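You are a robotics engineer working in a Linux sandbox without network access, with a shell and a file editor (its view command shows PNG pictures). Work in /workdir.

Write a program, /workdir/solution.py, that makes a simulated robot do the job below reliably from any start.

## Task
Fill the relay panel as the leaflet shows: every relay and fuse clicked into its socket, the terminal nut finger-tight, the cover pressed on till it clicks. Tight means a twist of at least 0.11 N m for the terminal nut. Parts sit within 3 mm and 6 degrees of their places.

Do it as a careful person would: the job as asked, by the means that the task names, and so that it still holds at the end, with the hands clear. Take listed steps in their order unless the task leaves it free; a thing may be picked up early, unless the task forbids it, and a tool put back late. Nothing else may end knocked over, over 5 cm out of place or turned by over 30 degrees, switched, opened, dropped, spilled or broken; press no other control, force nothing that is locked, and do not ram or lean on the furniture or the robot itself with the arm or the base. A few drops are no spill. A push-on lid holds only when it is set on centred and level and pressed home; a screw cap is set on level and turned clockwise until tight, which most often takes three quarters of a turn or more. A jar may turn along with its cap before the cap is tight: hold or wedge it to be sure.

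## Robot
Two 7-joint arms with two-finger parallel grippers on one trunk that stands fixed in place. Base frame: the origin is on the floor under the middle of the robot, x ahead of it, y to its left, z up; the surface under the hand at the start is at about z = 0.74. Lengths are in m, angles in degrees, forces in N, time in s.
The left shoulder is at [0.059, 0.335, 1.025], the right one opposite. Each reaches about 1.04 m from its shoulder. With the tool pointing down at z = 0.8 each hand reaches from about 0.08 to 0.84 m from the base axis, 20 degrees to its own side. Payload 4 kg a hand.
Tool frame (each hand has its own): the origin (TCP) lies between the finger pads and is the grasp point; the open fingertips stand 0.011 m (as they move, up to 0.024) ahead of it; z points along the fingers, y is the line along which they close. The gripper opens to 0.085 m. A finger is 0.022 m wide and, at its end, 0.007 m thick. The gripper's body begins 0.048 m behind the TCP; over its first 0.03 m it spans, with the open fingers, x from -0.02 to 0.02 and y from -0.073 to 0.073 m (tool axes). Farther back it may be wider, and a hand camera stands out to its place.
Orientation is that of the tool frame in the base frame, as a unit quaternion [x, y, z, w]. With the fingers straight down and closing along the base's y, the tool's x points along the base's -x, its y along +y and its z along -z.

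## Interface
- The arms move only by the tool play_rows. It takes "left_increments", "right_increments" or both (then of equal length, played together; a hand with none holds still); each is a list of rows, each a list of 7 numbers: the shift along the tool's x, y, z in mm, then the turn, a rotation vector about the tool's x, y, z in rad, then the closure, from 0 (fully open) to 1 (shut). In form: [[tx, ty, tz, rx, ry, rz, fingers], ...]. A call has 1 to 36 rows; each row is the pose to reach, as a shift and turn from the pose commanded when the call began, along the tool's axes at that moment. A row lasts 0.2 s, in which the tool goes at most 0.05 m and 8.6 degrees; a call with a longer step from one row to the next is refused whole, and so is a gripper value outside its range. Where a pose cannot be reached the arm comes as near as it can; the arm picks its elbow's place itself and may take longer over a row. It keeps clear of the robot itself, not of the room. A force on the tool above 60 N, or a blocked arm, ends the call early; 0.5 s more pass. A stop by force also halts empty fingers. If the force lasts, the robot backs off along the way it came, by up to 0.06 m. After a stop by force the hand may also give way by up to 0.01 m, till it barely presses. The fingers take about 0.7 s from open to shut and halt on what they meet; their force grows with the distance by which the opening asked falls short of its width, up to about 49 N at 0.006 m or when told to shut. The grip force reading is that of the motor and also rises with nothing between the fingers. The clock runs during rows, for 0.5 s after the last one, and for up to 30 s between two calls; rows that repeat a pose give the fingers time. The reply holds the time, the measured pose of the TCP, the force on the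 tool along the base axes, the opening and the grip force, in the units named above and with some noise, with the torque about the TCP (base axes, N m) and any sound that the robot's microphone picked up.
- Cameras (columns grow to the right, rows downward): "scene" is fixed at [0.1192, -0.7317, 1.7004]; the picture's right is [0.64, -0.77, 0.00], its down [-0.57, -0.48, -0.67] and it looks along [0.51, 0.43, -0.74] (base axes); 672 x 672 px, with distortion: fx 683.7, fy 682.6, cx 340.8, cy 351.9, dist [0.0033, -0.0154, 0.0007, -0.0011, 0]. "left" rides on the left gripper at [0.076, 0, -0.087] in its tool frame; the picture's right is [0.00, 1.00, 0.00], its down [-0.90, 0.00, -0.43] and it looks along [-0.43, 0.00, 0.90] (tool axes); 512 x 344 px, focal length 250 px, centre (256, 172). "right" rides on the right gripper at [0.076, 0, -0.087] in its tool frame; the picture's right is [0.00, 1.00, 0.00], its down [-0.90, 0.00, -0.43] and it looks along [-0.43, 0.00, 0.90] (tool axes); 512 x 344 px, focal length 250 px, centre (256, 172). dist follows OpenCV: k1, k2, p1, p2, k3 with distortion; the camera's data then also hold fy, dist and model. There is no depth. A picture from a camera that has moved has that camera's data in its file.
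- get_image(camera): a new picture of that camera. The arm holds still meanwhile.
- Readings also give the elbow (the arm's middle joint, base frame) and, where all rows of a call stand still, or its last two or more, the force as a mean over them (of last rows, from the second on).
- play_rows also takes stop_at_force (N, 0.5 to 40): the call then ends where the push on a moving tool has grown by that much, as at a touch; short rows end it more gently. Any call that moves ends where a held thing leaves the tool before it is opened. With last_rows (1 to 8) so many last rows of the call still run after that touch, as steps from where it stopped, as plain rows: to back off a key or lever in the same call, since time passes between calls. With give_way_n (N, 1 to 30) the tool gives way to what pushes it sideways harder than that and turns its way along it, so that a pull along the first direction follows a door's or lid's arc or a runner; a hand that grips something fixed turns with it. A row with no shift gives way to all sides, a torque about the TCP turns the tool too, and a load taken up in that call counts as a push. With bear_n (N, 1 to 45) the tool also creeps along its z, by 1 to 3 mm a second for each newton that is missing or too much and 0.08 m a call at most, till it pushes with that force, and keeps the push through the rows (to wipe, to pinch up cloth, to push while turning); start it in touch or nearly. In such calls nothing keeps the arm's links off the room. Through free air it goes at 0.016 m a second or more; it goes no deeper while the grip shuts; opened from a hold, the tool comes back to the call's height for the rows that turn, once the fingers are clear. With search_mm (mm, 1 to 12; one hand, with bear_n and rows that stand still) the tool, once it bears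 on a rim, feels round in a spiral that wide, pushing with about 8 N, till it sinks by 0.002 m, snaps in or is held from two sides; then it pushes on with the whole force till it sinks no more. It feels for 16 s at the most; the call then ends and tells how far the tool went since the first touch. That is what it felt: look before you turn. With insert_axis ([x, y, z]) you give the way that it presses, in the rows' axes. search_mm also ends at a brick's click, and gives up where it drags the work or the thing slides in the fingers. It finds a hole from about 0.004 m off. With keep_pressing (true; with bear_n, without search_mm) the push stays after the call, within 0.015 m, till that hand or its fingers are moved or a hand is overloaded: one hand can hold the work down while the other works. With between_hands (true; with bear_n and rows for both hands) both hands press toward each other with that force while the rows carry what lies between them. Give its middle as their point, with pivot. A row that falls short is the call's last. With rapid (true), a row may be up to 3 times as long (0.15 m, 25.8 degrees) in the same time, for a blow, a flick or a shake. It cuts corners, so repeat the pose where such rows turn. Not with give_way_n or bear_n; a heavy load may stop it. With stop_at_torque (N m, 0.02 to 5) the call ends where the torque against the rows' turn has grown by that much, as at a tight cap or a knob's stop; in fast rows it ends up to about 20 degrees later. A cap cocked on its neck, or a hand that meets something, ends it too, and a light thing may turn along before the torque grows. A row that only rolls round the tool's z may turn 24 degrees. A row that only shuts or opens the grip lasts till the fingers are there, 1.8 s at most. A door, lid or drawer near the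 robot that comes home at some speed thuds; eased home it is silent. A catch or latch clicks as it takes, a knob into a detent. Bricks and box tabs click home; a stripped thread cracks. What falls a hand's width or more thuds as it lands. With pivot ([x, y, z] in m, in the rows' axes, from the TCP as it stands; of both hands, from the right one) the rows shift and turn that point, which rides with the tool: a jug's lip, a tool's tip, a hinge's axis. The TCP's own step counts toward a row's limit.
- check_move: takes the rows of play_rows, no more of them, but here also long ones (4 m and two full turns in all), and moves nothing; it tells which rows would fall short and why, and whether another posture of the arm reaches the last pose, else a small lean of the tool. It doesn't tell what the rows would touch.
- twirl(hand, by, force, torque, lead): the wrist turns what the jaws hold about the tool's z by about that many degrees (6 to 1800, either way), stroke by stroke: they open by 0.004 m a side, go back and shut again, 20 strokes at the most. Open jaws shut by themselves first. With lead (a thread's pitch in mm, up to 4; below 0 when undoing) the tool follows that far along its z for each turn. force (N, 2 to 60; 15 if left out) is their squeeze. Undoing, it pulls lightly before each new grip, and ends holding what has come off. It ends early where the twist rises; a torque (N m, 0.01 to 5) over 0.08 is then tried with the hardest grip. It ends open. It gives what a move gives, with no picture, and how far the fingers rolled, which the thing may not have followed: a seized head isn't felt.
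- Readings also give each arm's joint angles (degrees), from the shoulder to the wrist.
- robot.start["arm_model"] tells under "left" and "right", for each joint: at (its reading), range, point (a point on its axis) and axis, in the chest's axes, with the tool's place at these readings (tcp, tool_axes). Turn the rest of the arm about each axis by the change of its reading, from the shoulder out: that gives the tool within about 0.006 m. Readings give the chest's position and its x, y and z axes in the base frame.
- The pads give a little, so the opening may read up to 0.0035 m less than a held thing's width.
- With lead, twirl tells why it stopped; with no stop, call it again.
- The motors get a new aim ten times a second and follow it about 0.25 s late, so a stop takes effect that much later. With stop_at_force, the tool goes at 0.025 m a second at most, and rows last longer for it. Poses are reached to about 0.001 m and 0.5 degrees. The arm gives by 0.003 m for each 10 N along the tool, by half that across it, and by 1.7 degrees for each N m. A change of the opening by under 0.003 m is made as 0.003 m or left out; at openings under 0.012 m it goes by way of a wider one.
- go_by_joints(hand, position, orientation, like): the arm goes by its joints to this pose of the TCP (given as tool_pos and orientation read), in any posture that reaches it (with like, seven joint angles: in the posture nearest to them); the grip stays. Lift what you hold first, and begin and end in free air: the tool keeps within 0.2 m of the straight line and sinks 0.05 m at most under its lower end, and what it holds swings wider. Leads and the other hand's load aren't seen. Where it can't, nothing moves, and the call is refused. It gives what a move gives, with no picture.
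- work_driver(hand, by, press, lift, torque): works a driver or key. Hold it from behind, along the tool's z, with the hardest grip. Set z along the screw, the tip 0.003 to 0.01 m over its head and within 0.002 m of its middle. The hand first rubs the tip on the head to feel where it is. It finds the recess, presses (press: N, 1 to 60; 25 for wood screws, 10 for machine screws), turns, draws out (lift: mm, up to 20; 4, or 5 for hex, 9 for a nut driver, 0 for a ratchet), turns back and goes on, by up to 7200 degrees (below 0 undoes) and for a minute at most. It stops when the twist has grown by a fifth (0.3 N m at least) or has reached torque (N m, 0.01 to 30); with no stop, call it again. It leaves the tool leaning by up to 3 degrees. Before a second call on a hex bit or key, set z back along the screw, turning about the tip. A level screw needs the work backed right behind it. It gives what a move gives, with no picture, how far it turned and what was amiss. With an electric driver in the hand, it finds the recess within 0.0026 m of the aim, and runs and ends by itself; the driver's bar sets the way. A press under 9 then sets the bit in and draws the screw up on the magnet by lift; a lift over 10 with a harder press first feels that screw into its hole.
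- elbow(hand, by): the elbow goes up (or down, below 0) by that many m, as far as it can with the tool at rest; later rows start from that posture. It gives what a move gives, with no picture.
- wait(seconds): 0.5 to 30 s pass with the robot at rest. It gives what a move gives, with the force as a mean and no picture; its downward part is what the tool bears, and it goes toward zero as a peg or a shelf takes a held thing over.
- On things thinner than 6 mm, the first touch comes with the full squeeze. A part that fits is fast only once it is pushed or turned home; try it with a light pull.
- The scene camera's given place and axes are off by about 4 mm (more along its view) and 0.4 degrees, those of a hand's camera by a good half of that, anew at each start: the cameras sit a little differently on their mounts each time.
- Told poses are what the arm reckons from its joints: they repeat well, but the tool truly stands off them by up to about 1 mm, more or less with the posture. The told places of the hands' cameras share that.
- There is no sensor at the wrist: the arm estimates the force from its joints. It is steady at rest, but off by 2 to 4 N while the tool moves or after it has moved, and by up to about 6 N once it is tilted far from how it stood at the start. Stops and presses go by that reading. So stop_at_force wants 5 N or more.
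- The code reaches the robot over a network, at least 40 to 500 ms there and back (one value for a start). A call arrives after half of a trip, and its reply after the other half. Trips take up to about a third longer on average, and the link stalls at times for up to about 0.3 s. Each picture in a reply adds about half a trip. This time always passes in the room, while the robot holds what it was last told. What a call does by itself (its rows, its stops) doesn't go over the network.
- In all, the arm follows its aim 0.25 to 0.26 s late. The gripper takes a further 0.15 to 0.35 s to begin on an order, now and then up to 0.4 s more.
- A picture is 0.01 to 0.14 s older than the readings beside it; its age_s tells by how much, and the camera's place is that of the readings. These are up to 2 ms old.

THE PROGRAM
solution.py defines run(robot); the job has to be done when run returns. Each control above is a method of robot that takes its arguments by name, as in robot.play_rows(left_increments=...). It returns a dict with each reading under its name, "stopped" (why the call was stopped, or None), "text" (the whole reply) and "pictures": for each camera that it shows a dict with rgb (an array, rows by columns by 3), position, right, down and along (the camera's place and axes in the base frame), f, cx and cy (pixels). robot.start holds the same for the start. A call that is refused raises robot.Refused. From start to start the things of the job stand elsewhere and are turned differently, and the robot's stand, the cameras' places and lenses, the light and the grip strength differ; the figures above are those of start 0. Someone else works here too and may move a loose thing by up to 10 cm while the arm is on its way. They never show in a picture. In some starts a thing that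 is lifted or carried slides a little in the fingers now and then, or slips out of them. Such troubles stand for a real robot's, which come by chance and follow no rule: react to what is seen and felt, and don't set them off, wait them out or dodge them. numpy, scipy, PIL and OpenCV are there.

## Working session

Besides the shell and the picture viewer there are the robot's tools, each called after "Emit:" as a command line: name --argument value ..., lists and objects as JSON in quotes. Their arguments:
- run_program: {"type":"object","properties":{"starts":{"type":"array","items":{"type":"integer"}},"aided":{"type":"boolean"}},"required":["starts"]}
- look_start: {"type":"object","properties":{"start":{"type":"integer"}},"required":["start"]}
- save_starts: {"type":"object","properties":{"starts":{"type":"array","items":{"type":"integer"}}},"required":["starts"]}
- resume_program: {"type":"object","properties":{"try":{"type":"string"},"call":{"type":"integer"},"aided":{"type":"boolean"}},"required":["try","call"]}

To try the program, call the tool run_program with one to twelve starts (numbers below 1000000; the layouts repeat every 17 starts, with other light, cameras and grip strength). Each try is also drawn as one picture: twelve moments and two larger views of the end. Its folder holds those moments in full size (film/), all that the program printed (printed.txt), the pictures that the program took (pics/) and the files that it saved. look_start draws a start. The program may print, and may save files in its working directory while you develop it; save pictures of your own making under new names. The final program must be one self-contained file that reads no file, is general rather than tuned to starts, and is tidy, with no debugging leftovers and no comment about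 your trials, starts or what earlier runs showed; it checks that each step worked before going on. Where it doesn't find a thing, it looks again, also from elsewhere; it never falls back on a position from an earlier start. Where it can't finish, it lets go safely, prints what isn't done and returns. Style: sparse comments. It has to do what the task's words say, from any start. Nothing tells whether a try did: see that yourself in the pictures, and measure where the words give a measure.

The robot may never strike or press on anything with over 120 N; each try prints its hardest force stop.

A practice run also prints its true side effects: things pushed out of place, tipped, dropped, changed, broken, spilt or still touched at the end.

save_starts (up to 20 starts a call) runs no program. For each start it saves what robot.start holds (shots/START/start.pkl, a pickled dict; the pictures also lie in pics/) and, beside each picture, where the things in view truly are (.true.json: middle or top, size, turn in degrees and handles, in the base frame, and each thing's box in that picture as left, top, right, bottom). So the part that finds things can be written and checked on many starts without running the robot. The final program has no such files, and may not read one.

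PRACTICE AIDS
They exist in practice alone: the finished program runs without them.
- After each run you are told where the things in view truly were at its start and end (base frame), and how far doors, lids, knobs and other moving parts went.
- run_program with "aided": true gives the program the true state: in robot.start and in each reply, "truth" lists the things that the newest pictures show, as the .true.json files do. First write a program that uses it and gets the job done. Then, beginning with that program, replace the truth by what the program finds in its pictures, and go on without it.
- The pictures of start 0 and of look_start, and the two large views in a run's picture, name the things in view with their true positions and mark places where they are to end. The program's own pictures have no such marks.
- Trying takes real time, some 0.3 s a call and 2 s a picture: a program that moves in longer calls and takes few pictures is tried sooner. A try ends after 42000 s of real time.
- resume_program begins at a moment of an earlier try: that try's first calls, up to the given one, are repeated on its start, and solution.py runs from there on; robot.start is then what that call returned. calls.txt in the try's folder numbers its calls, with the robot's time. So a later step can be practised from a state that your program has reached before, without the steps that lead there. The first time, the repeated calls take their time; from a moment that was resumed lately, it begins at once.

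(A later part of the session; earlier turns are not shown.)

```bash
cd /workdir && cat src/f_plan.py
```

```text
# ---------------------------------------------------------------- keeping clear

TABLE_TOP = (shift(z=TABLE), [box(3000, 3000, (-500, 0))])
HAND_POINTS = np.vstack([skin(b, 16 * MM) for b in HAND_BOXES])


class Solids:
    """Boxes to keep clear of, from a list of (pose, boxes)."""

    def __init__(self, things):
        boxes = [(T, b) for T, group in things for b in group]
        self.R = np.array([T[:3, :3] for T, _ in boxes])
        self.centre = np.array([apply(T, b.mean(0)) for T, b in boxes])
        self.half = np.array([(b[1] - b[0]) / 2 for _, b in boxes])

    def distances(self, points, which=slice(None)):
        over = np.abs((points - self.centre[which, None]) @ self.R[which]) - self.half[which, None]
        return np.linalg.norm(np.maximum(over, 0), axis=2) + np.minimum(over.max(2), 0)

    def clearance(self, points, most=0.03):
        middle = (points.min(0) + points.max(0)) / 2
        near = self.distances(middle[None])[:, 0] < np.linalg.norm(points - middle, axis=1).max() + most
        return min(most, self.distances(points, near).min()) if near.any() else most

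    def admit(self, T, width, tips=MM, rest=5 * MM, spare=0.0):
        """Whether a hand at this pose stays this far from the boxes, its fingertips taken wider by the spare."""
        pads, links = finger_points(round(width, 3), spare)
        return all(self.clearance(apply(T, points), margin + MM) >= margin
                   for points, margin in ((pads, tips), (links, (tips + rest) / 2), (HAND_POINTS, rest)))


@functools.lru_cache(None)
def finger_points(width, spare):
    boxes = finger_boxes(width)
    pads = [skin(b + np.array([[-1, -1, 0], [1, 1, 0]]) * spare, 4 * MM) for b in boxes[0::4] + boxes[1::4]]
    return np.vstack(pads), np.vstack([skin(b, 9 * MM) for b in boxes[2::4] + boxes[3::4]])


def hand(T, width):
    return T, HAND_BOXES + finger_boxes(width)


def is_clear(solids, arm, poses):
    """Whether a hand and its load pass through these poses; they may come near things only at the ends."""
    groups = [*finger_points(round(arm.width, 3), 0.0), HAND_POINTS]
    groups += [apply(arm.load.T, arm.load.kind.skin)] if arm.load else []
    rooms = (min(solids.clearance(apply(T, points)) for points in groups) for T in [poses[0], poses[-1], *poses[1:-1]])
    first, last = next(rooms), next(rooms)
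    way = np.cumsum([np.dot(gap(A, B), (1, MM)) for A, B in zip(poses, poses[1:])])
    needed = np.minimum(0.02, np.minimum(first + 0.15 * way, last + 0.15 * (way[-1] - way))) - 2 * MM
    return all(room >= max(need, min(first, last, 2 * MM) - MM) for room, need in zip(rooms, needed))


def straight(A, B):
    return [A, *between(A, B, 0.015)]


def joint_path(arm, start, end):
    """The poses of a move by the joints, or None if it sags or strays."""
    count = max(2, math.ceil(np.abs(end - start).max() / 0.05))
    poses = [arm.forward(q)[0] for q in np.linspace(start, end, count + 1)]
    places = np.array([T[:3, 3] for T in poses])
    strays = np.linalg.norm(places - np.linspace(places[0], places[-1], count + 1), axis=1).max() > 0.18
    return None if strays or places[:, 2].min() < places[[0, -1], 2].min() - 0.04 else poses


def raised(T, height):
    rise = max(0.0, height - T[2, 3])
    return shift(-rise * ramp(T[0, 3], 0.55, 0.8) * 0.6, 0, rise) @ T


def sighting(eye, yaw, lean=0.0, toward=0.0):
    """The pose of a hand that points down, but for a lean, with its camera at this place."""
    R = Rotation.from_rotvec(np.cross(heading(toward), UP) * math.radians(lean)).as_matrix() @ axes(-UP, heading(yaw))
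    return pose(R, np.array(eye) - R @ CAMERA_AT)


def survey_poses(arm):
    s = arm.sign
    return [sighting((x, s * y, z), s * yaw, lean, s * toward) for x, y, z, yaw, lean, toward in [
        (0.40, 0.40, 1.08, -170, 0, 0), (0.38, 0.12, 1.08, -170, 0, 0), (0.56, 0.05, 1.05, -150, 25, 0),
        (0.58, 0.36, 1.07, -170, 25, 0), (0.56, 0.42, 1.08, -90, 0, 0), (0.56, 0.22, 1.08, -90, 0, 0),
        (0.56, 0.02, 1.08, -90, 0, 0), (0.52, 0.08, 1.08, 0, 0, 0), (0.54, 0.40, 1.08, 0, 0, 0),
        (0.58, 0.36, 1.08, 90, 0, 0), (0.56, 0.14, 1.0, 90, 0, 0)]]


def viewpoints(arm, hover, point, solids, width, count=2, scale=1.0):
    """Poses near a hover pose from which the hand's camera sees a point from other sides."""
    q, options, chosen = arm.solve(hover), [], [hover]
    for x, y, z in itertools.product((0, -40, -75), (-70, -35, 0, 35, 70), (0, -35)):
        T = hover @ shift(x * scale * MM, y * scale * MM, z * MM)
        T[2, 3] = max(T[2, 3], hover[2, 3] - 0.01)
        eye = apply(T, CAMERA_AT)
        ray = (point - eye) @ T[:3, :3] @ CAMERA_AXES
        if ((np.abs(ray[:2]) < ray[2] * np.array([0.8, 0.52])).all() and solids.admit(T, width, 0.015, 0.012)
                and solids.clearance(np.linspace(point, eye, 20)[2:]) > 0 and arm.solve(T, q) is not None):
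            options.append(T)
    for _ in range(min(count, len(options))):
        chosen.append(max(options, key=lambda T: min(angle(*(apply(A, CAMERA_AT) - point for A in (T, C))) for C in chosen)))
    return chosen[::-1]


# ---------------------------------------------------------------- grips

STATION = np.array([0.46, 0.0, TABLE + 0.07])
HOVER = 70 * MM
DRAG_COST = 10
LEAST_SHARE = 0.65
# how far each finger stands off the part, the spare room around it, and what so tight a fit costs
ROOM = [(8 * MM, 2.5 * MM, 0.0), (5 * MM, 1.5 * MM, 0.5), (3 * MM, 0.5 * MM, 1.3), (2 * MM, 0.0, 2.2)]


@dataclass(eq=False)
class Grip:
    """A tool pose in a part's frame, and what it is for: "seat", "pass" to the other hand, or "move".

    With a pull it is no grip but a place for the shut fingertips: "low" or "high" behind the part, or on its "top"."""
    F: np.ndarray
    width: float
    purpose: str
    cost: float = 0.0
    opening: float = OPEN
    arm: Arm = None
    pull: np.ndarray = None


def jaw_frames(kind):
    """Frames in a part whose y is a line that the jaws can close along, with the width there."""
    size = kind.body[1] - kind.body[0]
    yaws = (0, 45, 90, 135) if kind is NUT else (0, 90)
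    frames = [(shift(*kind.middle) @ turn("z", yaw), size[0 if yaw else 1]) for yaw in yaws]
    lengthwise = shift(z=size[2] - kind.length / 2) @ turn("x", 90), kind.length
    return frames + [lengthwise] * (kind in (RELAY, FUSE))


def squared(part, width, slack=0.0):
    """A part's pose in the tool frame once jaws at this opening have centred it; None if it cannot be that wide."""
    frames = [A for A, size in jaw_frames(part.kind)
              if -2.5 * MM < width - size < 2 * MM + slack and abs((part.T @ A)[1, 1]) > 0.7]
    if not frames:
        return None
    A = max(frames, key=lambda A: abs((part.T @ A)[1, 1]))
    J = part.T @ A
    R = Rotation.align_vectors([[0, np.sign(J[1, 1]), 0]], [J[:3, 1]])[0].as_matrix()
    return pose(R @ J[:3, :3], J[:3, 3] * (1, 0, 1)) @ inv(shift(*NUT.middle) if part.kind is NUT else A)


def pad_area(kind, F, width):
    """How much of the part's body lies between the pads, in square mm; none if a pad would miss the blades' ends."""
    def covered(points):
        local = apply(inv(F), points)
        return local[(np.abs(local[:, 0]) < 11 * MM) & (local[:, 2] < tip(width) - 1.5 * MM), 0]

    if abs(F[2, 1]) > 0.7 and np.ptp(np.r_[covered(kind.prongs), kind.middle @ F[:3, 0] - F[:3, 3] @ F[:3, 0]]) < 9 * MM:
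        return 0.0
    return len(covered(kind.filling)) / len(kind.filling) * np.prod(kind.body[1] - kind.body[0]) / width / MM ** 2


def top_grips(kind, yaws):
    """Grips from the top by which a part can be seated, the straightest first."""
    hold, reach = {FUSE: (14, 9), RELAY: (18, 8), NUT: (14, 6)}[kind]
    for pitch, yaw in itertools.product((0,) if kind is NUT else (0, 4, -4, 8, -8, 12, -12, 17, -17, 22, -22), yaws):
        width = 2 * kind.body[1, 0 if yaw % 180 else 1]
        beyond = (reach - 9 * math.sin(math.radians(abs(pitch)))) * MM
        F = shift(z=hold * MM) @ turn("z", yaw) @ turn("y", pitch) @ DOWN @ shift(z=beyond - tip(width))
        yield Grip(F, width, "seat", (pitch / 10) ** 2)


def side_grips(part):
    """All grips from roughly above, with their costs."""
    kind, grips = part.kind, []
    tipped = max(0, angle(part.T[:3, 2], UP) - 50)
    for frame, width in jaw_frames(kind):
        passable = kind is not NUT and 20 * MM < width < 30 * MM
        slant = 90 - angle((part.T @ frame)[:3, 1], UP)
        for pitch, share in itertools.product(range(-180, 180, 10), (0, 0.5, 1)):
            skew = share * slant
            if abs(skew) > 35 or (share and abs(skew) < 4):
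                continue
            A = frame @ turn("y", pitch) @ DOWN
            A = min((A @ turn("x", s * skew) for s in (1, -1)), key=lambda B: abs((part.T @ B)[2, 1]))
            lean = angle((part.T @ A)[:3, 2], -UP)
            if lean > 56:
                continue
            blades = -np.sign(A[2, 0]) if abs(A[2, 0]) > 0.3 else 0
            passing = passable and abs(pitch) >= 80 and abs(skew) < 9
            for side, depth in itertools.product((-5, 0, 5), (9, 6, 4, 2.5, 1, -0.5, -2, -4)):
                F = A @ shift(side * MM, 0, depth * MM - tip(width))
                area = pad_area(kind, F, width)
                if area < 18:
                    continue
                cost = (lean / 32) ** 2 + 65 / area + (skew / 11) ** 2 + 0.02 * abs(depth - 6)
                cost += (kind is NUT) * max(0, abs(pitch) - tipped) / 12
                cost += 0.05 * abs(side - 5 * blades) + ((abs(pitch) - 95) / 70) ** 2 if passing else 0.03 * abs(side)
                for flip in (0, 180):
                    turned = F @ turn("z", flip)
                    grips.append(Grip(turned, width, "pass" if passing else "move", cost + 0.8 * (passing and turned[2, 0] > 0.3)))
    return grips


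def pinches(part):
    """Upright grips in all directions, by whatever corners stand out: good enough to move a flat part out of a gap."""
    for yaw, side, depth in itertools.product(range(0, 360, 10), (-5, 0, 5), (6, 4, 2.5) if part.kind is FUSE else ()):
        A = inv(part.T) @ downward(part.at, yaw) @ shift(side * MM, 0, depth * MM)
        x, y, z = apply(inv(A), part.kind.skin).T
        caught = y[(np.abs(x) < 12 * MM) & (z < 0)]
        width = np.ptp(caught)
        yield Grip(A @ shift(0, caught.min() + width / 2, -tip(width)), width, "move", 2.4 + 0.05 * (abs(side) - depth))


def seating(arm, F, width, seat, solids):
    """The tool pose that puts a part so held on its seat, or None."""
    options = []
    for flip in (0, 180) if angle(F[:3, 2], -UP) < 28 else ():
        T = seat @ turn("z", flip) @ F
        q = arm.solve(shift(z=0.05) @ T)
        if q is not None and abs(q[6]) < 2.8 and solids.admit(T, width + 4 * MM, 0.5 * MM):
            options.append((abs(q[6]) + 0.5 * abs(q[6] - arm.q[6]), T))
    return min(options, key=lambda option: option[0])[1] if options else None


def meeting(solids, *poses):
    """Poses of hands that point at the origin, moved to the lowest point over the station where they have room."""
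    for rise in np.arange(0, 0.13, 0.02):
        placed = [shift(*STATION + rise * UP) @ T @ shift(z=-20 * MM) for T in poses]
        if all(solids.admit(T, 0.05, 0.035, 0.02) for T in placed):
            break
    return placed


def presenting(arm, F, solids):
    """The pose in which a hand with this grip offers the part's top to the other hand."""
    apart = np.clip(angle(F[:3, 2], -UP), 80, 150)
    lean = turn("x", -arm.sign * apart / 2)
    T = max((lean @ turn("z", yaw) @ DOWN for yaw in (90, -90)), key=lambda T: (T @ inv(F))[:3, 2] @ (0, -arm.sign, 1))
    return meeting(solids, T, inv(lean) @ DOWN)[0]


def taking(arm, part, giver, seat, solids):
    """The grip by which an arm takes a part from the giver's hand (pose, opening) and can seat it, or None."""
    closing = (inv(part.T) @ giver[0])[:3, 1]
    yaws = (0, 180) if abs(closing[0]) > abs(closing[1]) else (90, 270)
    if part.kind is FUSE and yaws != (0, 180):
        return None
    other = Solids([hand(*giver)])
    for grip in top_grips(part.kind, yaws):
        grip.opening = grip.width + 16 * MM
        for shallower in (0, 3 * MM, 6 * MM):
            F = grip.F @ shift(z=-shallower)
            T = part.T @ F
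            if not (other.admit(T, grip.opening, 1.8 * MM, 3 * MM) and other.admit(T, grip.width, 1.8 * MM, 3 * MM)):
                continue
            q, grip.F = arm.solve(T), F
            if (q is not None and abs(q[6]) < 2.6 and arm.solve(T @ shift(z=-0.05)) is not None
                    and solids.admit(T, grip.opening) and seating(arm, F, grip.width, seat, solids) is not None):
                return grip
            break
    return None


def reachable(grip, part, arm, solids):
    """Fills in the arm and the widest opening with which it gets to this grip; False if there is none."""
    T = part.T @ grip.F
    if not arm.in_range(T) or not solids.admit(T, grip.width, 1.2 * MM):
        return False
    if grip.purpose == "move" and not solids.admit(T, LEAST_SHARE * grip.width, -MM):
        return False
    for stand_off, spare, cost in ROOM:
        opening = grip.width + 2 * stand_off
        if all(solids.admit(T @ shift(z=-back), opening, 1.2 * MM, spare=spare) for back in (0, 0.02, 0.045, HOVER)):
            q = arm.solve(T)
            if q is None or abs(q[6]) > 2.85 or arm.solve(T @ shift(z=-HOVER), q) is None:
                return False
            grip.arm, grip.opening, grip.cost = arm, opening, grip.cost + cost
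            return True
    return False


def times_tried(T, poses):
    return sum(np.linalg.norm(A[:3, 3] - T[:3, 3]) < 0.02 and abs(np.sum(A[:3, 1:3] * T[:3, 1:3], 0)).min() > 0.94
               for A in poses)


def choose_grip(arms, part, seat, solids, failed=()):
    """The best grip on a loose part on its way to a seat (None: just out of the way), or None."""
    kind, extra = part.kind, {}
    from_top = list(top_grips(kind, {FUSE: (0, 180), RELAY: (0, 90, 180, 270), NUT: range(0, 360, 45)}[kind]))
    for arm in arms:
        seats = (g.cost for g in from_top if seat is not None and seating(arm, g.F, g.width, seat, solids) is not None)
        extra[arm] = min(next(seats, np.inf), 9)
    options, sideways = [], [*side_grips(part), *pinches(part)]
    for arm, other in (arms, arms[::-1]):
        far = np.linalg.norm((part.at - arm.shoulder)[:2]) + 30 * max(0.0, -arm.sign * part.at[1] - 0.2)
        for grip in sideways:
            options.append(replace(grip, purpose="move", arm=arm, cost=grip.cost + far + 4.5))
            if grip.purpose == "pass" and extra[other] < 9:
                options.append(replace(grip, arm=arm, cost=grip.cost + far + extra[other]))
        if extra[arm] < 9 and part.T[2, 2] > 0.6:
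            options += [replace(grip, arm=arm, cost=grip.cost + far) for grip in from_top]
    for grip in options:
        T = part.T @ grip.F
        grip.cost += 0.07 * (3 - np.sum(grip.arm.aim[:3, :3] * T[:3, :3]))
        grip.cost += 2 * times_tried(T, failed)
    best = None
    for grip in sorted(options, key=lambda grip: grip.cost):
        if best and grip.cost >= best.cost:
            break
        if not reachable(grip, part, grip.arm, solids) or (best and grip.cost >= best.cost):
            continue
        if grip.purpose == "seat" and kind is not NUT and seating(grip.arm, grip.F, grip.width, seat, solids) is None:
            continue
        if grip.purpose == "pass":
            T = presenting(grip.arm, grip.F, solids)
            held = replace(part, T=T @ inv(grip.F) @ shift(z=-2 * MM))
            if grip.arm.solve(T) is None or not taking(arms[arms[0] is grip.arm], held, (T, grip.width), seat, solids):
                continue
        best = grip
    return best


def pulls(part, things, yaw):
    """Shifts that slide a part to a place with more room or nearer to the robot, the best first."""
    points, options = apply(part.T, part.kind.skin) + 3 * MM * UP, []
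    least = min(things.clearance(points), 0) - 2 * MM
    for direction, length in itertools.product(range(0, 360, 30), (0.025, 0.045, 0.08, 0.13)):
        pull = heading(yaw + direction) * length
        x, y, _ = end = part.at + pull
        if 0.3 < x < max(0.79, part.at[0]) and all(things.clearance(points + share * pull) > least
                                                   for share in np.linspace(0.1, 1, 10)):
            room = min(things.distances(end[None]).min(), 0.05)
            options.append((room - 0.12 * length - 0.5 * max(0, x - 0.73) - 0.5 * max(0, abs(y) - 0.4), pull))
    return [pull for _, pull in sorted(options, key=lambda option: -option[0])]


def dragging(arms, part, pull, levels, solids, failed):
    """The way to move a part by a pull with the shut fingertips at one of these levels, or None."""
    points, way = apply(part.T, part.kind.tips), unit(pull)
    low, top = np.sort(apply(part.T, corners(part.kind.body))[:, 2])[[0, -1]]
    heights = {"low": low + 3 * MM, "high": top - 4.5 * MM, "top": top}
    for lean, level, aside, arm, yaw in itertools.product(range(0, 51, 10), levels, (0, 30, -30), arms, (90, -90, 0, 180)):
        T = sighting(part.at, bearing(pull) + yaw, lean, bearing(part.at - arm.shoulder) + aside)
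        tips = rectangle(11, 7, tip(0) / MM) @ T[:3, :3].T
        T[:3, 3] = np.r_[part.at[:2], heights[level]] - tips[tips[:, 2] < tips[:, 2].min() + 2 * MM].mean(0)
        if level != "top":
            pads = apply(T, finger_points(0.0, 0.0)[0])
            T[:3, 3] -= way * ((pads[pads[:, 2] < top + 2 * MM] @ way).max() - (points @ way).min() + 2.5 * MM)
        path = [*(shift(*share * pull) @ T for share in np.linspace(0, 1, 6)), T @ shift(z=-0.03), T @ shift(z=-HOVER)]
        if times_tried(T, failed) or not all(arm.in_range(A) and solids.admit(A, 0.0, 1.5 * MM) for A in path):
            continue
        q = arm.solve(T)
        if q is not None and abs(q[6]) < 2.6 and all(arm.solve(A, q) is not None for A in path):
            return Grip(inv(part.T) @ T, 0.0, level, DRAG_COST, 0.0, arm, pull)
    return None


def resting(arm, spot, solids):
    """The tool pose that lets the hand's load rest at a spot, lying flat (the nut: standing), or None."""
    part = arm.load
    axis = part.T[:3, 2]
    if part.kind is NUT:
        up = axis if axis[2] < -0.4 else np.cross(axis, (0, 1, 0)) * -np.sign(axis[0] + 1e-9)
    else:
        faces = part.T[:3, :2].T if part.kind is RELAY else part.T[:3, 1:2].T
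        up = min(np.r_[faces, -faces], key=lambda face: face[2])
    lean = math.radians(min(angle(up, -UP), 50))
    up = math.sin(lean) * unit(up * (1, 1, 0)) - math.cos(lean) * UP
    points = np.vstack([apply(part.T, part.kind.tips), HAND_POINTS,
                        *(corners(b) for width in (arm.span, arm.span + 0.012) for b in finger_boxes(width))])
    options = []
    for yaw in range(0, 360, 30):
        T = turn("z", yaw) @ pose(axes(up, (0, 1, 0.1)).T)
        T[:3, 3] = spot - apply(T, part.at) * (1, 1, 0) + (1.5 * MM - apply(T, points)[:, 2].min()) * UP
        q = arm.solve(T)
        if q is not None and arm.solve(shift(z=0.05) @ T, q) is not None and solids.admit(T, arm.span + 0.012, 0.0, MM):
            options.append((np.abs(q - arm.q).max() + 0.5 * abs(q[6]), T))
    return min(options, key=lambda option: option[0])[1] if options else None


def cover_grip(arms, cover, seat, solids):
    """A grip on the cover's handle: straight, to seat it, or else askew, to move it nearer. None if there is none."""
    width = 2 * COVER.body[1, 1]
    for skew, pitch in sorted(itertools.product(range(-30, 31, 6), range(-30, 31, 6)), key=lambda a: 6 * abs(a[0]) + abs(a[1])):
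        options = []
        for arm, flip in itertools.product(arms, (0, 180)):
            height = 57 * MM + 0.011 * abs(math.sin(math.radians(pitch))) + 0.026 * abs(math.sin(math.radians(skew)))
            F = shift(z=height) @ turn("z", flip) @ turn("y", pitch) @ turn("x", skew) @ DOWN @ shift(z=-tip(width))
            T = cover.T @ F
            q = arm.solve(T)
            if q is None or abs(q[6]) > 2.85 or arm.solve(T @ shift(z=-0.1), q) is None or not solids.admit(T, 0.04, 0.0):
                continue
            seats = not skew and seating(arm, F, width, seat, solids) is not None
            cost = 10 * (not seats) + 3 * np.linalg.norm(cover.at - arm.shoulder) + 0.2 * abs(q[6])
            lifts = seats or (not skew and cover.T[2, 3] > TABLE + 6 * MM)
            options.append(Grip(F, width, "seat" if lifts else "move", cost, 0.04, arm))
        if options:
            return min(options, key=lambda grip: grip.cost)
    return None
```

```bash
cd /workdir && cat src/g_bench.py src/h_job.py
```

```text
# ---------------------------------------------------------------- what is known of the table

STOCK = Counter((kind, colour) for step in STEPS[:-1] for kind, colour, _ in step)
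LEAST_QUALITY = {"grey": 0.04, "black": 0.17}


class Bench:
    def __init__(self):
        self.panel = self.tray = self.leaflet = self.cover = self.tray_place = None
        self.loose, self.seated, self.ruled_out = [], [], []

    def fixtures(self, but=None):
        things = [(self.panel, PANEL_BOXES), (self.tray, TRAY_BOXES)]
        if self.leaflet is not None:
            things.append((self.leaflet @ LEAFLET_FACE, LEAFLET_BOXES))
        things += [(part.T, part.kind.boxes) for part in (*self.seated, self.cover) if part and part is not but]
        return [(T, boxes) for T, boxes in things if T is not None]

    def things(self, but=None):
        return self.fixtures(but) + [(part.T, part.kind.boxes) for part in self.loose if part is not but]

    def solids(self, but=None, more=()):
        walls = [] if self.panel is None else [(shift(*self.panel[:3, 3]), WALLS)]
        return Solids([TABLE_TOP, *walls, *self.things(but), *more])

    def missing(self):
        return STOCK - Counter((part.kind, part.colour) for part in self.loose + self.seated)

    def of_sort(self, kind, colour):
        return [part for part in self.loose if (part.kind, part.colour) == (kind, colour)]

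    def find_fixtures(self, views, cameras):
        """Finds the large things in views from all over the table, and blocks them out of these views."""
        self.tray = self.leaflet = self.cover = None
        if self.panel is None:
            found = [search_flat(views, probes, range(-30, 31, 2)) for probes in (PANEL_PROBES, TRAY_PROBES)]
            if found[0][1] < 0.35:
                raise Trouble("the panel is not to be seen")
            shapes, poses = zip(*((shape, T) for shape, (T, score) in zip((PANEL, TRAY), found) if score > 0.35))
            radii = (6, 6, 5, 5, 4, 4, 3, 3, 2, 2, 2, 1.5, 1.5, 1.5)
            self.panel = adjust(views, shapes, poses, (5, 5, 0, 0, 0, 2), radii, cameras)[0]
        self.block_out(views)
        self.tray = find_flat(views, TRAY, TRAY_PROBES, range(-44, 45, 2), 0.5)
        self.tray_place = self.tray if self.tray_place is None else self.tray_place
        self.block_out(views)
        self.leaflet = find_flat(views, LEAFLET, LEAFLET_PROBES, range(-44, 45, 2), 0.5)
        self.find_cover(views)
        self.block_out(views)

    def find_cover(self, views):
        T = find_flat(views, COVER.whole, COVER_PROBES, range(0, 180, 4), 0.6)
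        self.cover = None if T is None else Part(COVER, "black", T)

    def update_cover(self, views):
        """Measures the cover by its handle; tells whether that is still there, and if not, looks for it."""
        fit = Fit(views, "black", self.cover.at)
        self.cover.T = fit.settle(COVER.bare, self.cover.T, (6, 6, 1.5, 0.5, 0.5, 4), (3 * MM, MM, 0))
        if fit.quality(COVER.bare, self.cover.T) > 0.35:
            return True
        self.find_cover(views)
        return False

    def block_out(self, views, but=None):
        for view, (T, boxes) in itertools.product(views, self.fixtures(but)):
            view.block(T, boxes)

    def over_panel(self, point):
        return (np.abs(apply(inv(self.panel), point)[:2]) < PANEL_BOXES[1][1, :2]).all()

    def on_tray(self, point):
        return self.tray is not None and (np.abs(apply(inv(self.tray), point)[:2]) < TRAY_BOXES[0][1, :2] + 0.01).all()

    def harmless(self, part, pull):
        """As much of a pull on a part as would leave the tray near its place if that came along; or None."""
        if not self.on_tray(part.at):
            return pull
        pull = unit(pull) * min(np.linalg.norm(pull), 0.035)
        return pull if np.linalg.norm((self.tray - self.tray_place)[:3, 3] + pull) < 0.042 else None

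    def credible(self, part):
        """Whether a part shows clearly enough, and can be where it seems to be."""
        inside = self.solids(part).distances(apply(part.T, part.kind.filling[::7])).min(0) < -MM
        like_socket = part.colour in LEAST_QUALITY and self.over_panel(part.at)
        return (part.quality > (0.28 if like_socket else LEAST_QUALITY.get(part.colour, 0.25)) and inside.mean() < 0.25
                and part.at[0] > 0.235 and abs(part.at[1] - self.panel[1, 3]) < 0.64)

    def discover(self, views):
        """Looks in these views for the parts whose places are not known."""
        found = []
        for colour in sorted({colour for _, colour in self.missing()}):
            known = [part.at for part in self.loose if part.colour == colour]
            known += [at for at, shade in self.ruled_out if shade == colour]
            for near, merit in spots(views, colour)[:8]:
                seeing = best_views(views, near, 6)
                if len(seeing) > 1 and all(np.linalg.norm((near - at)[:2]) > 12 * MM for at in known):
                    part = max((fit_part(seeing, kind, colour, near) for kind in KINDS[colour]), key=lambda p: p.quality)
                    found.append((part.quality + 0.5 * merit - 0.2 * self.over_panel(part.at), part))
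        for _, part in sorted(found, key=lambda entry: -entry[0]):
            if (part.kind, part.colour) in self.missing() and self.credible(part):
                self.loose.append(part)

    def update(self, views, around):
        """Measures the loose parts around a point anew, and forgets those that are no longer there."""
        for part in [part for part in self.loose if np.linalg.norm(part.at - around) < 0.09]:
            seeing = best_views(views, part.at, 6)
            if len(seeing) < 2:
                continue
            before = part.at
            new = fit_part(seeing, part.kind, part.colour, before)
            part.T, part.quality = new.T, new.quality
            if not self.credible(part):
                self.loose.remove(part)
                self.ruled_out.append((before, part.colour))
        self.discover(views)

    def free_spot(self):
        """A place on the table within easy reach of both hands, with room around it."""
        grid = np.array([(x, y, TABLE) for x in np.arange(0.39, 0.53, 0.015) for y in np.arange(-0.4, 0.4, 0.015)])
        room = Solids(self.things()).distances(grid).min(0)
        return grid[np.argmax(np.minimum(room, 0.08) - 0.08 * np.linalg.norm((grid - STATION)[:, :2], axis=1))]


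# ---------------------------------------------------------------- moving and looking

class Worker:
    def __init__(self, robot):
        self.rig, self.bench = Rig(robot), Bench()
        self.random = np.random.default_rng(1)

    def solids(self, arm, but=None):
        """All that an arm has to keep clear of, the other hand included."""
        other = self.rig.other(arm)
        load = [(other.T @ other.load.T, other.load.kind.boxes)] if other.load else []
        return self.bench.solids(but, [hand(other.T, other.width), *load])

    def travel(self, arm, T, detour=True):
        """Goes to a pose by the lowest way that is clear."""
        rig, solids = self.rig, self.solids(arm)
        near = np.less(gap(arm.aim, T), (0.2, 25)).all() and arm.solve(T, arm.q) is not None
        if near and is_clear(solids, arm, straight(arm.aim, T)):
            with suppress(Refusal):
                return rig.move(arm, T)
        goal = arm.solve(T)
        if goal is None:
            raise Trouble(f"a pose is out of the {arm.side} arm's reach")
        for height in (0, 0.84, 0.87, 0.9, 0.93, 0.97, 1.02, 1.09):
            start, end = raised(arm.aim, height), raised(T, height)
            q0, q1 = arm.solve(start, arm.q) if height else arm.q, arm.solve(end, goal)
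            path = q0 is not None and q1 is not None and joint_path(arm, q0, q1)
            if path and is_clear(solids, arm, straight(arm.aim, start) + path + straight(end, T)):
                self.note(height=height) if height > 0.88 and arm.load else None  # dev
                try:
                    rig.move(arm, start)
                    rig.swing(arm, end, q1)
                except Refusal:
                    continue
                return rig.move(arm, T)
        self.note(detour=np.round(T[:3, 3], 2))  # dev
        if not detour:
            raise Trouble(f"the {arm.side} arm finds no clear way")
        self.travel(arm, downward((0.44, arm.sign * 0.25, 0.88 if arm.load else 1.0), bearing(T[:3, 0])), False)
        return self.travel(arm, T, False)

    def park(self, arm):
        place = np.array([0.29, arm.sign * 0.48, 1.02])
        if np.linalg.norm(arm.T[:3, 3] - place) > 0.03:
            q = arm.solve(downward(place, 0))
            q[6] = np.clip(0, arm.q[6] - 1, arm.q[6] + 1)
            self.travel(arm, arm.forward(q)[0])

    def go(self, arm, T):
        self.park(self.rig.other(arm))
        self.travel(arm, T)

    def develop(self, arm, shot):
        picture, hands = shot
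        view = View(picture, arm.camera)
        for T, boxes in hands:
            view.block(T, boxes)
        return view

    def look(self, arm, but=None):
        view = self.develop(arm, self.rig.shoot(arm))
        self.bench.block_out([view], but)
        return view

    def look_around(self, arm, hover, point, width, but=None, **spread):
        """Views of a point from several sides; the hand ends at the hover pose."""
        views = []
        self.park(self.rig.other(arm))
        for T in viewpoints(arm, hover, point, self.solids(arm), width, **spread):
            self.travel(arm, T)
            self.rig.grip(arm, width)
            views.append(self.look(arm, but))
        return views

    def survey(self):
        """Looks over the whole table with both hands' cameras, from other places each time."""
        rig, bench, views = self.rig, self.bench, []
        offset = self.random.uniform(-1, 1, 3) * (0.04, 0.05, 0.02) * (rig.arms[0].camera is not None)
        for arm in rig.arms[::-1]:
            shots = []
            rig.grip(arm, OPEN)
            for T in survey_poses(arm):
                if arm.solve(shift(*offset) @ T) is not None:
                    self.go(arm, shift(*offset) @ T)
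                    shots.append(rig.shoot(arm))
            arm.camera = arm.camera or Camera(table_colour([picture for picture, _ in shots]))
            views += [self.develop(arm, shot) for shot in shots]
        bench.find_fixtures(views, [arm.camera for arm in rig.arms])
        bench.loose = []
        bench.discover(views)

    def search_near(self, point):
        """Looks for missing parts around a point."""
        arm = min(self.rig.arms, key=lambda arm: np.linalg.norm(arm.shoulder - point))
        point = np.array([np.clip(point[0], 0.38, 0.72), np.clip(point[1], -0.55, 0.55), TABLE])
        for yaw in (0, -90 * arm.sign):
            missing = self.bench.missing()
            views = self.look_around(arm, downward(point + 0.17 * UP, yaw), point, OPEN, count=3, scale=1.5)
            self.bench.discover(views)
            if self.bench.missing() != missing:
                return

    def search_cover(self, lost):
        """Looks for the cover under the place where it was last, however it may lie there."""
        for arm in self.rig.arms:
            self.rig.grip(arm, 0.04)
            self.rig.line(arm, raised(arm.aim, 1.0))
        arm = min(self.rig.arms, key=lambda arm: np.linalg.norm(arm.shoulder - lost.at))
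        hover = downward(np.r_[lost.at[:2] - self.random.uniform((0.06, -0.03), (0.12, 0.03)), 0.98], 180)
        cover = fit_cover(self.look_around(arm, hover, lost.at - 0.04 * UP, 0.04, count=3, scale=1.5), lost.T)
        self.note(cover=cover.at, quality=cover.quality, tilt=angle(cover.T[:3, 2], UP))  # dev
        self.bench.cover = cover if cover.quality > 0.3 else None

    def look_at_load(self, arm, holder):
        """A view by an arm's camera, placed in the frame of the tool that holds a load."""
        view = self.look(arm)
        view.told = inv(holder.T) @ view.told
        return view

    def measure_load(self, arm, views, spread):
        """Measures how the load sits; a change no larger than the pictures' own error counts half."""
        part = arm.load
        T, part.quality = fit_load(views, part, spread)
        if np.less(gap(part.T, T), (4 * MM / spread[0], 9 / spread[0])).all():
            T = part.T @ twist(untwist(inv(part.T) @ T) / 2)
        T = squared(replace(part, T=T), arm.span)
        part.T = part.T if T is None else T
```

```bash
cd /workdir && cat src/i_steps.py
```

```text
# ---------------------------------------------------------------- the job

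class Job(Worker):
    def __init__(self, robot):
        super().__init__(robot)
        self.failed, self.dragged = [], []
        self.measured = self.doubted = False
        self.cover_place = self.cover_seen = None

    @contextmanager
    def trying(self, T):
        """Notes a grip that went wrong, so that another is chosen next time."""
        try:
            yield
        except Trouble:
            self.failed.append(T)
            raise

    def reach_for(self, arm, T, name):
        self.rig.move(arm, T @ shift(z=-0.03), 0.02)
        if self.rig.feel(arm, T) > 2.5 * MM:
            raise Trouble(f"the fingers met something on their way to the {name}")

    def close_on(self, arm, part, slack=0.0, least=OPEN):
        """Shuts the fingers on a part, and takes it as the load if the opening fits it or is over the least."""
        self.rig.grip(arm, 0)
        load = replace(part, T=inv(arm.T) @ part.T)
        T = squared(load, arm.width, slack)
        if T is not None:
            arm.load, arm.span = replace(load, T=T), arm.width - slack / 2
        elif arm.width > least:
            arm.load, arm.span = load, least
        else:
            raise Trouble(f"the fingers did not get the {part.name} (opening {arm.width / MM:.0f} mm)")

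    def lift(self, arm, way):
        name = arm.load.name
        if self.rig.feel(arm, shift(*way) @ arm.aim, 5 * MM, 15) > 8 * MM:
            self.rig.release(arm, 5 * MM)
            raise Trouble(f"the {name} does not come free")

    def plan(self, part, seat):
        """The best grip on a loose part, or else the way to drag it to where it can be gripped; or None."""
        arms, bench, solids = self.rig.arms, self.bench, self.bench.solids(part)

        def frees(pull):
            grip = choose_grip(arms, replace(part, T=shift(*pull) @ part.T), seat, solids, self.failed)
            return grip and grip.cost < DRAG_COST

        grip = choose_grip(arms, part, seat, solids, self.failed)
        if grip is not None and grip.cost < DRAG_COST:
            return grip
        ways = pulls(part, Solids(bench.things(part)), bearing(bench.tray[:3, 0]) if bench.on_tray(part.at) else 0)[:10]
        for way in itertools.chain(filter(frees, ways), ways):
            tried = [level for at, pull, level in self.dragged if np.linalg.norm(part.at - at) < 0.012 and angle(way, pull) < 20]
            levels, pull = [level for level in ("low", "high", "top") if level not in tried], bench.harmless(part, way)
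            if pull is not None and (drag := dragging(arms, part, pull, levels, solids, self.failed)):
                return drag
        return grip

    def size_up(self, part, grip, seat):
        """Measures a part from near, and gives the grip that suits it as it lies."""
        for _ in range(3):
            arm, T, before = grip.arm, part.T @ grip.F, part.at
            with self.trying(T):
                self.bench.update(self.look_around(arm, T @ shift(z=-HOVER), before, grip.opening), before)
            if part not in self.bench.loose:
                self.rig.lost = part
                raise Trouble(f"the {part.name} is not where it was seen")
            grip = self.plan(part, seat)
            if grip is None:
                raise Trouble(f"there is no room to grip the {part.name}")
            if grip.arm is arm and np.linalg.norm(part.at - before) < 0.015:
                break
        return grip

    def drag(self, part, grip):
        """Slides a part along with the shut fingertips; it has then to be found anew."""
        rig, arm, T = self.rig, grip.arm, part.T @ grip.F
        self.dragged.append((part.at, grip.pull, grip.purpose))
        if grip.purpose == "top":
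            self.reach_for(arm, shift(z=6 * MM) @ T, part.name)
            if rig.feel(arm, shift(z=-6 * MM) @ T, MM, 6) < 1.5 * MM:
                raise Trouble(f"the fingertips did not meet the {part.name}")
            rig.move(arm, shift(z=-3 * MM) @ arm.aim)
        else:
            self.reach_for(arm, T, part.name)
        rig.feel(arm, shift(*grip.pull) @ arm.aim, 4 * MM, 12)
        rig.line(arm, shift(*0.015 * UP - 2 * MM * unit(grip.pull)) @ arm.aim, 0.01)
        self.bench.loose.remove(part)
        rig.lost = replace(part, T=shift(*grip.pull * 0.7) @ part.T)

    def take(self, part, grip):
        self.reach_for(grip.arm, part.T @ grip.F, part.name)
        self.close_on(grip.arm, part, least=LEAST_SHARE * grip.width if grip.purpose == "move" else OPEN)
        self.bench.loose.remove(part)
        self.lift(grip.arm, 0.02 * (part.T[:3, 2] if part.T[2, 2] > 0.9 else UP))

    def pick(self, part, grip, seat):
        rig, bench = self.rig, self.bench
        grip = self.size_up(part, grip, seat)
        arm, T = grip.arm, part.T @ grip.F
        with self.trying(T):
            self.go(arm, T @ shift(z=-HOVER))
            rig.grip(arm, grip.opening)
            try:
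                with rig.visiting(arm, grip.opening):
                    (self.take if grip.pull is None else self.drag)(part, grip)
            except Trouble:
                rig.lost = part
                bench.update(self.look_around(arm, T @ shift(z=-HOVER - 0.03), part.at, grip.opening), part.at)
                raise
        self.measured = grip.purpose == "seat"
        if grip.purpose == "move":
            self.lay_down(arm)
        elif grip.pull is not None and bench.on_tray(part.at):
            self.survey()

    def lay_down(self, arm):
        rig, bench, part = self.rig, self.bench, arm.load
        if part.kind is COVER:
            T = seating(arm, inv(part.T), arm.span, self.cover_place, bench.solids())
        else:
            T = resting(arm, bench.free_spot(), bench.solids())
        if T is None:
            raise Trouble(f"there is no place to put the {part.name} down")
        self.go(arm, shift(z=0.04) @ T)
        with rig.visiting(arm):
            rig.move(arm, shift(z=0.02) @ T, 0.02)
            rig.feel(arm, T, 1.5 * MM, 6)
            part.T = arm.T @ part.T
            if part.kind is COVER:
                bench.cover = part
            else:
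                bench.loose.append(part)
            rig.release(arm, 0.012)

    def locate(self, kind, colour):
        """The loose parts of this sort. It first looks for what has gone astray, and all over the table if need be."""
        bench, lost, self.rig.lost = self.bench, self.rig.lost, None
        if lost and (lost.kind, lost.colour) in bench.missing():
            self.search_near(lost.at)
        if not bench.of_sort(kind, colour):
            self.survey()
        if not bench.of_sort(kind, colour):
            bench.ruled_out = []
            raise Stuck(f"no {Part(kind, colour, None).name} is to be seen")
        return bench.of_sort(kind, colour)

    def fetch(self, kind, colour, seat):
        """Picks up such a part, or else does what brings that nearer."""
        parts = self.locate(kind, colour)
        if plans := [(grip, part) for part in parts if (grip := self.plan(part, seat))]:
            grip, part = min(plans, key=lambda p: p[0].cost - 2 * p[1].quality - 5 * self.bench.over_panel(p[1].at))
            return self.pick(part, grip, seat)
        pairs = [(np.linalg.norm(part.at - other.at), other) for part in parts for other in self.bench.loose]
        for distance, other in sorted(pairs, key=lambda pair: pair[0]):
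            if 0 < distance < 0.06 and (grip := self.plan(other, None)):
                return self.pick(other, grip, None)
        self.failed, self.dragged = [], []
        self.bench.loose = [part for part in self.bench.loose if part not in parts]
        raise Stuck(f"the {parts[0].name} cannot be gripped")

    def hand_over(self, giver, seat):
        """The other hand takes the part by its top."""
        rig, taker = self.rig, self.rig.other(giver)

        def choose():
            part = replace(giver.load, T=giver.T @ giver.load.T)
            grip = taking(taker, part, (giver.T, giver.span), seat, self.bench.solids())
            if grip is None:
                raise Trouble(f"the {part.name} cannot be handed over as it is held")
            return part, grip, part.T @ grip.F

        self.go(giver, presenting(giver, inv(giver.load.T), self.bench.solids()))
        views = [self.look_at_load(giver, giver)]
        part, grip, T = choose()
        for stand in (T @ shift(-0.045, 0, -0.07), T @ shift(0.02, 0, -0.055)):
            if taker.solve(stand) is not None:
                self.travel(taker, stand)
                rig.grip(taker, grip.opening)
                views.append(self.look_at_load(taker, giver))
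        self.measure_load(giver, views, (1, 1, 2.5))
        part, grip, T = choose()
        self.travel(taker, T @ shift(z=-0.045))
        rig.grip(taker, grip.opening)
        with rig.visiting(taker, grip.opening):
            self.reach_for(taker, T, part.name)
            self.close_on(taker, part, 4 * MM)
            try:
                rig.release(giver, 0.018)
            finally:
                rig.move(giver, giver.aim @ shift(z=-0.06), 0.02)
            taker.span = taker.width
            self.measure_load(taker, [self.look_at_load(arm, taker) for arm in (giver, taker)], (1, 2, 1.5))
        self.measured = True

    def examine(self, arm):
        """Measures a load that is held by its top; a small one is shown to the other hand's camera as well."""
        other, lookers = self.rig.other(arm), [arm]
        if arm.load.kind is not COVER:
            T, eye = meeting(self.bench.solids(), turn("x", -arm.sign * 45) @ downward((0, 0, 0), 0),
                             turn("x", arm.sign * 45) @ downward((0, 0, 0), -90 * arm.sign) @ shift(z=-0.065))
            self.go(arm, T)
            self.travel(other, eye)
            self.rig.grip(other, 0.05)
            lookers.append(other)
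        self.measure_load(arm, [self.look_at_load(each, arm) for each in lookers], (3, 3, 6))
        self.measured = True

    def line_up(self, arm, place):
        """Hovers with the load over its place on the panel; gives the tool pose at which it sits there."""
        bench, part = self.bench, arm.load
        T = seating(arm, inv(part.T), arm.span, bench.panel @ place, bench.solids())
        self.go(arm, shift(z=0.065 if part.kind is COVER else 0.05) @ T)
        view = self.look_at_load(arm, arm)
        seen = fit_load([view], part, (1, 1, 2), False)[0]
        pixels = [view.project(apply(A, corners(part.kind.body)))[0] for A in (part.T, seen)]
        moved = np.linalg.norm(pixels[1] - pixels[0], axis=1).mean()
        self.note(moved=moved, by=untwist(seen @ inv(part.T)) * (1e3, 1e3, 1e3, 57, 57, 57) if part.kind is COVER else 0)  # dev
        self.doubted = moved > 4.5 and not self.doubted
        if self.doubted:
            self.measured = False
            raise Trouble(f"the {part.name} has slid in the fingers")
        view.block(part.T, [grown(b, 2 * MM) for b in part.kind.boxes])
        view.told = arm.T @ view.told
        panel, = adjust([view], [PANEL], [bench.panel], (1.5, 1.5, 0, 0, 0, 0.2), (4, 3, 2, 2, 1.5, 1.5))
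        return panel @ inv(bench.panel) @ T

    def lower(self, arm, T, least, most):
        """Lowers the load toward its seat till it touches, which has to be between these heights over it."""
        self.rig.move(arm, shift(z=most + 0.01) @ T, 0.02)
        self.rig.move(arm, shift(z=most + MM) @ T, 5 * MM)
        height = self.rig.feel(arm, T, MM, 6)
        if not least <= height < most:
            raise Trouble(f"the {arm.load.name} does not stand right on its place")
        return height

    def press_home(self, arm, T, within):
        """Presses the load till it clicks; where no click is heard, it has to be at its depth and bear a pull."""
        rig, name = self.rig, arm.load.name
        if not rig.clicked() and arm.T[2, 3] - T[2, 3] < within:
            rig.shove(arm)
            if not rig.clicked() and arm.T[2, 3] - T[2, 3] < 3.5 * MM and rig.holds_fast(arm):
                return rig.shove(arm)
        if not rig.clicked():
            raise Trouble(f"the {name} did not click home")

    def insert(self, arm, place):
        """Presses a relay or fuse into its socket."""
        rig, part = self.rig, arm.load
        T = self.line_up(arm, place)
        self.measured, rig.sounds = False, ""
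        with rig.visiting(arm):
            self.lower(arm, T, 0, 0.0145)
            rig.wiggle_in(arm)
            self.press_home(arm, T, 7 * MM)
            self.bench.seated.append(replace(part, T=self.bench.panel @ place))
            rig.release(arm, 7 * MM if part.kind is FUSE else 4 * MM)
            rig.move(arm, shift(z=0.03) @ arm.aim, 0.015)

    def screw_on(self, arm, place):
        """Sets the nut on its stud and turns it tight, in eighths of a turn since fuses stand next to it."""
        rig, part = self.rig, arm.load
        T = self.line_up(arm, place)
        self.measured = False
        with rig.visiting(arm):
            height = self.lower(arm, T, 4 * MM, 0.013)
            start, arm.load = arm.aim.copy(), None

            def stroke(depth, degrees):
                rig.move(arm, start @ shift(z=np.clip(depth, 0, height)) @ turn("z", max(0, -degrees)))
                return rig.twirl(arm, degrees)

            depth, tight = 0.0, 0
            while tight < 2 and depth < height + 3 * MM:
                tight = tight + 1 if stroke(depth, 45) else 0
                depth += LEAD / 8
            self.note(height=height, depth=depth)  # dev
            if tight < 2 or depth < height - 2.5 * MM:
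                for back in np.arange(min(depth, height), -MM, -LEAD / 8):
                    stroke(back, -45)
                self.close_on(arm, replace(part, T=arm.T @ part.T))
                self.lift(arm, 0.02 * UP)
                raise Trouble("the nut did not run down its thread")
            self.bench.seated.append(replace(part, T=self.bench.panel @ place))
            rig.move(arm, shift(z=0.03) @ arm.aim, 0.015)

    def fetch_cover(self, seat):
        """Takes the cover by its handle; from too far away it is first drawn nearer."""
        rig, bench = self.rig, self.bench
        lost, rig.lost = rig.lost, None
        self.cover_seen = lost if lost and lost.kind is COVER else self.cover_seen
        if bench.cover is None and self.cover_seen:
            with suppress(Trouble):
                self.search_cover(self.cover_seen)
        if bench.cover is None:
            self.survey()
        for looked in (False, True):
            cover = bench.cover
            grip = cover and cover_grip(rig.arms, cover, seat, bench.solids(cover))
            if grip is None:
                bench.cover = None
                raise Stuck("the cover is out of sight or out of reach")
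            arm, T, self.cover_seen = grip.arm, cover.T @ grip.F, replace(cover)
            if not looked and not bench.update_cover(self.look_around(arm, T @ shift(z=-0.1), cover.at, grip.opening, cover)):
                raise Trouble("the cover is not where it was seen")
        self.go(arm, T @ shift(z=-0.05))
        rig.grip(arm, grip.opening)
        with rig.visiting(arm, grip.opening):
            self.reach_for(arm, T, "cover")
            if grip.purpose == "seat":
                self.close_on(arm, cover)
                bench.cover, self.measured = None, True
                if self.cover_place is None:
                    self.cover_place = cover.T
                self.lift(arm, 0.04 * UP)
            else:
                rig.grip(arm, 0.022)
                rig.feel(arm, shift(*0.08 * unit((STATION - cover.at) * (1, 0.2, 0))) @ T, 5 * MM, 12)
                cover.T = arm.T @ inv(grip.F)
                rig.grip(arm, grip.opening)
                rig.move(arm, shift(z=0.04) @ arm.aim, 0.01)

    def press_on(self, arm, place):
        """Sets the cover on the panel and presses it home."""
        rig, part = self.rig, arm.load
        T = self.line_up(arm, place)
        rig.sounds = ""
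        with rig.visiting(arm):
            if self.lower(arm, T, 0, 0.02) > 4.5 * MM:
                rig.wiggle_in(arm)
            self.press_home(arm, T, 5 * MM)
            self.bench.seated.append(replace(part, T=self.bench.panel @ place))
            rig.release(arm, 0.03)

    def fit(self, kind, colour, place):
        """Takes such a part step by step to its place on the panel; tells whether it got there."""
        rig, bench, count, setbacks = self.rig, self.bench, len(self.bench.seated), 0
        seat = bench.panel @ place
        for _ in range(16):
            arm = rig.holder()
            try:
                if arm is None:
                    setbacks = 0
                    self.fetch_cover(seat) if kind is COVER else self.fetch(kind, colour, seat)
                elif setbacks > 5:
                    rig.lost = replace(arm.load, T=arm.T @ arm.load.T)
                    rig.release(arm, 5 * MM)
                elif setbacks > 2 or (arm.load.kind, arm.load.colour) != (kind, colour):
                    self.lay_down(arm)
                elif seating(arm, inv(arm.load.T), arm.span, seat, bench.solids()) is not None:
                    if not self.measured:
                        self.examine(arm)
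                    else:
                        {NUT: self.screw_on, COVER: self.press_on}.get(kind, self.insert)(arm, place)
                elif kind in (NUT, COVER) or angle(arm.load.T[:3, 2], -UP) < 60:
                    self.lay_down(arm)
                else:
                    self.hand_over(arm, seat)
            except Trouble as trouble:
                print(f"Setback: {trouble}.")
                setbacks += 1
                if isinstance(trouble, Stuck):
                    break
            if len(bench.seated) > count:
                return True
        return False

    def insist(self, action, *arguments):
        for _ in range(3):
            try:
                return action(*arguments)
            except Trouble as trouble:
                print(f"Setback: {trouble}.")

    def work(self):
        steps = [list(step) for step in STEPS]
        self.insist(self.survey)
        for step in steps if self.bench.panel is not None else ():
            for _ in range(3):
                step[:] = [item for item in step if not self.fit(*item)]
            if step:
                break
        self.insist(lambda: self.rig.holder() and self.lay_down(self.rig.holder()))
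        for arm in self.rig.arms:
            self.insist(self.park, arm)
        undone = [Part(kind, colour, None).name for step in steps for kind, colour, _ in step]
        print(f"Not done: {', '.join(undone)}." if undone else "All parts are in, the nut is tight and the cover is on.")


def run(robot):
    Job(robot).work()
```

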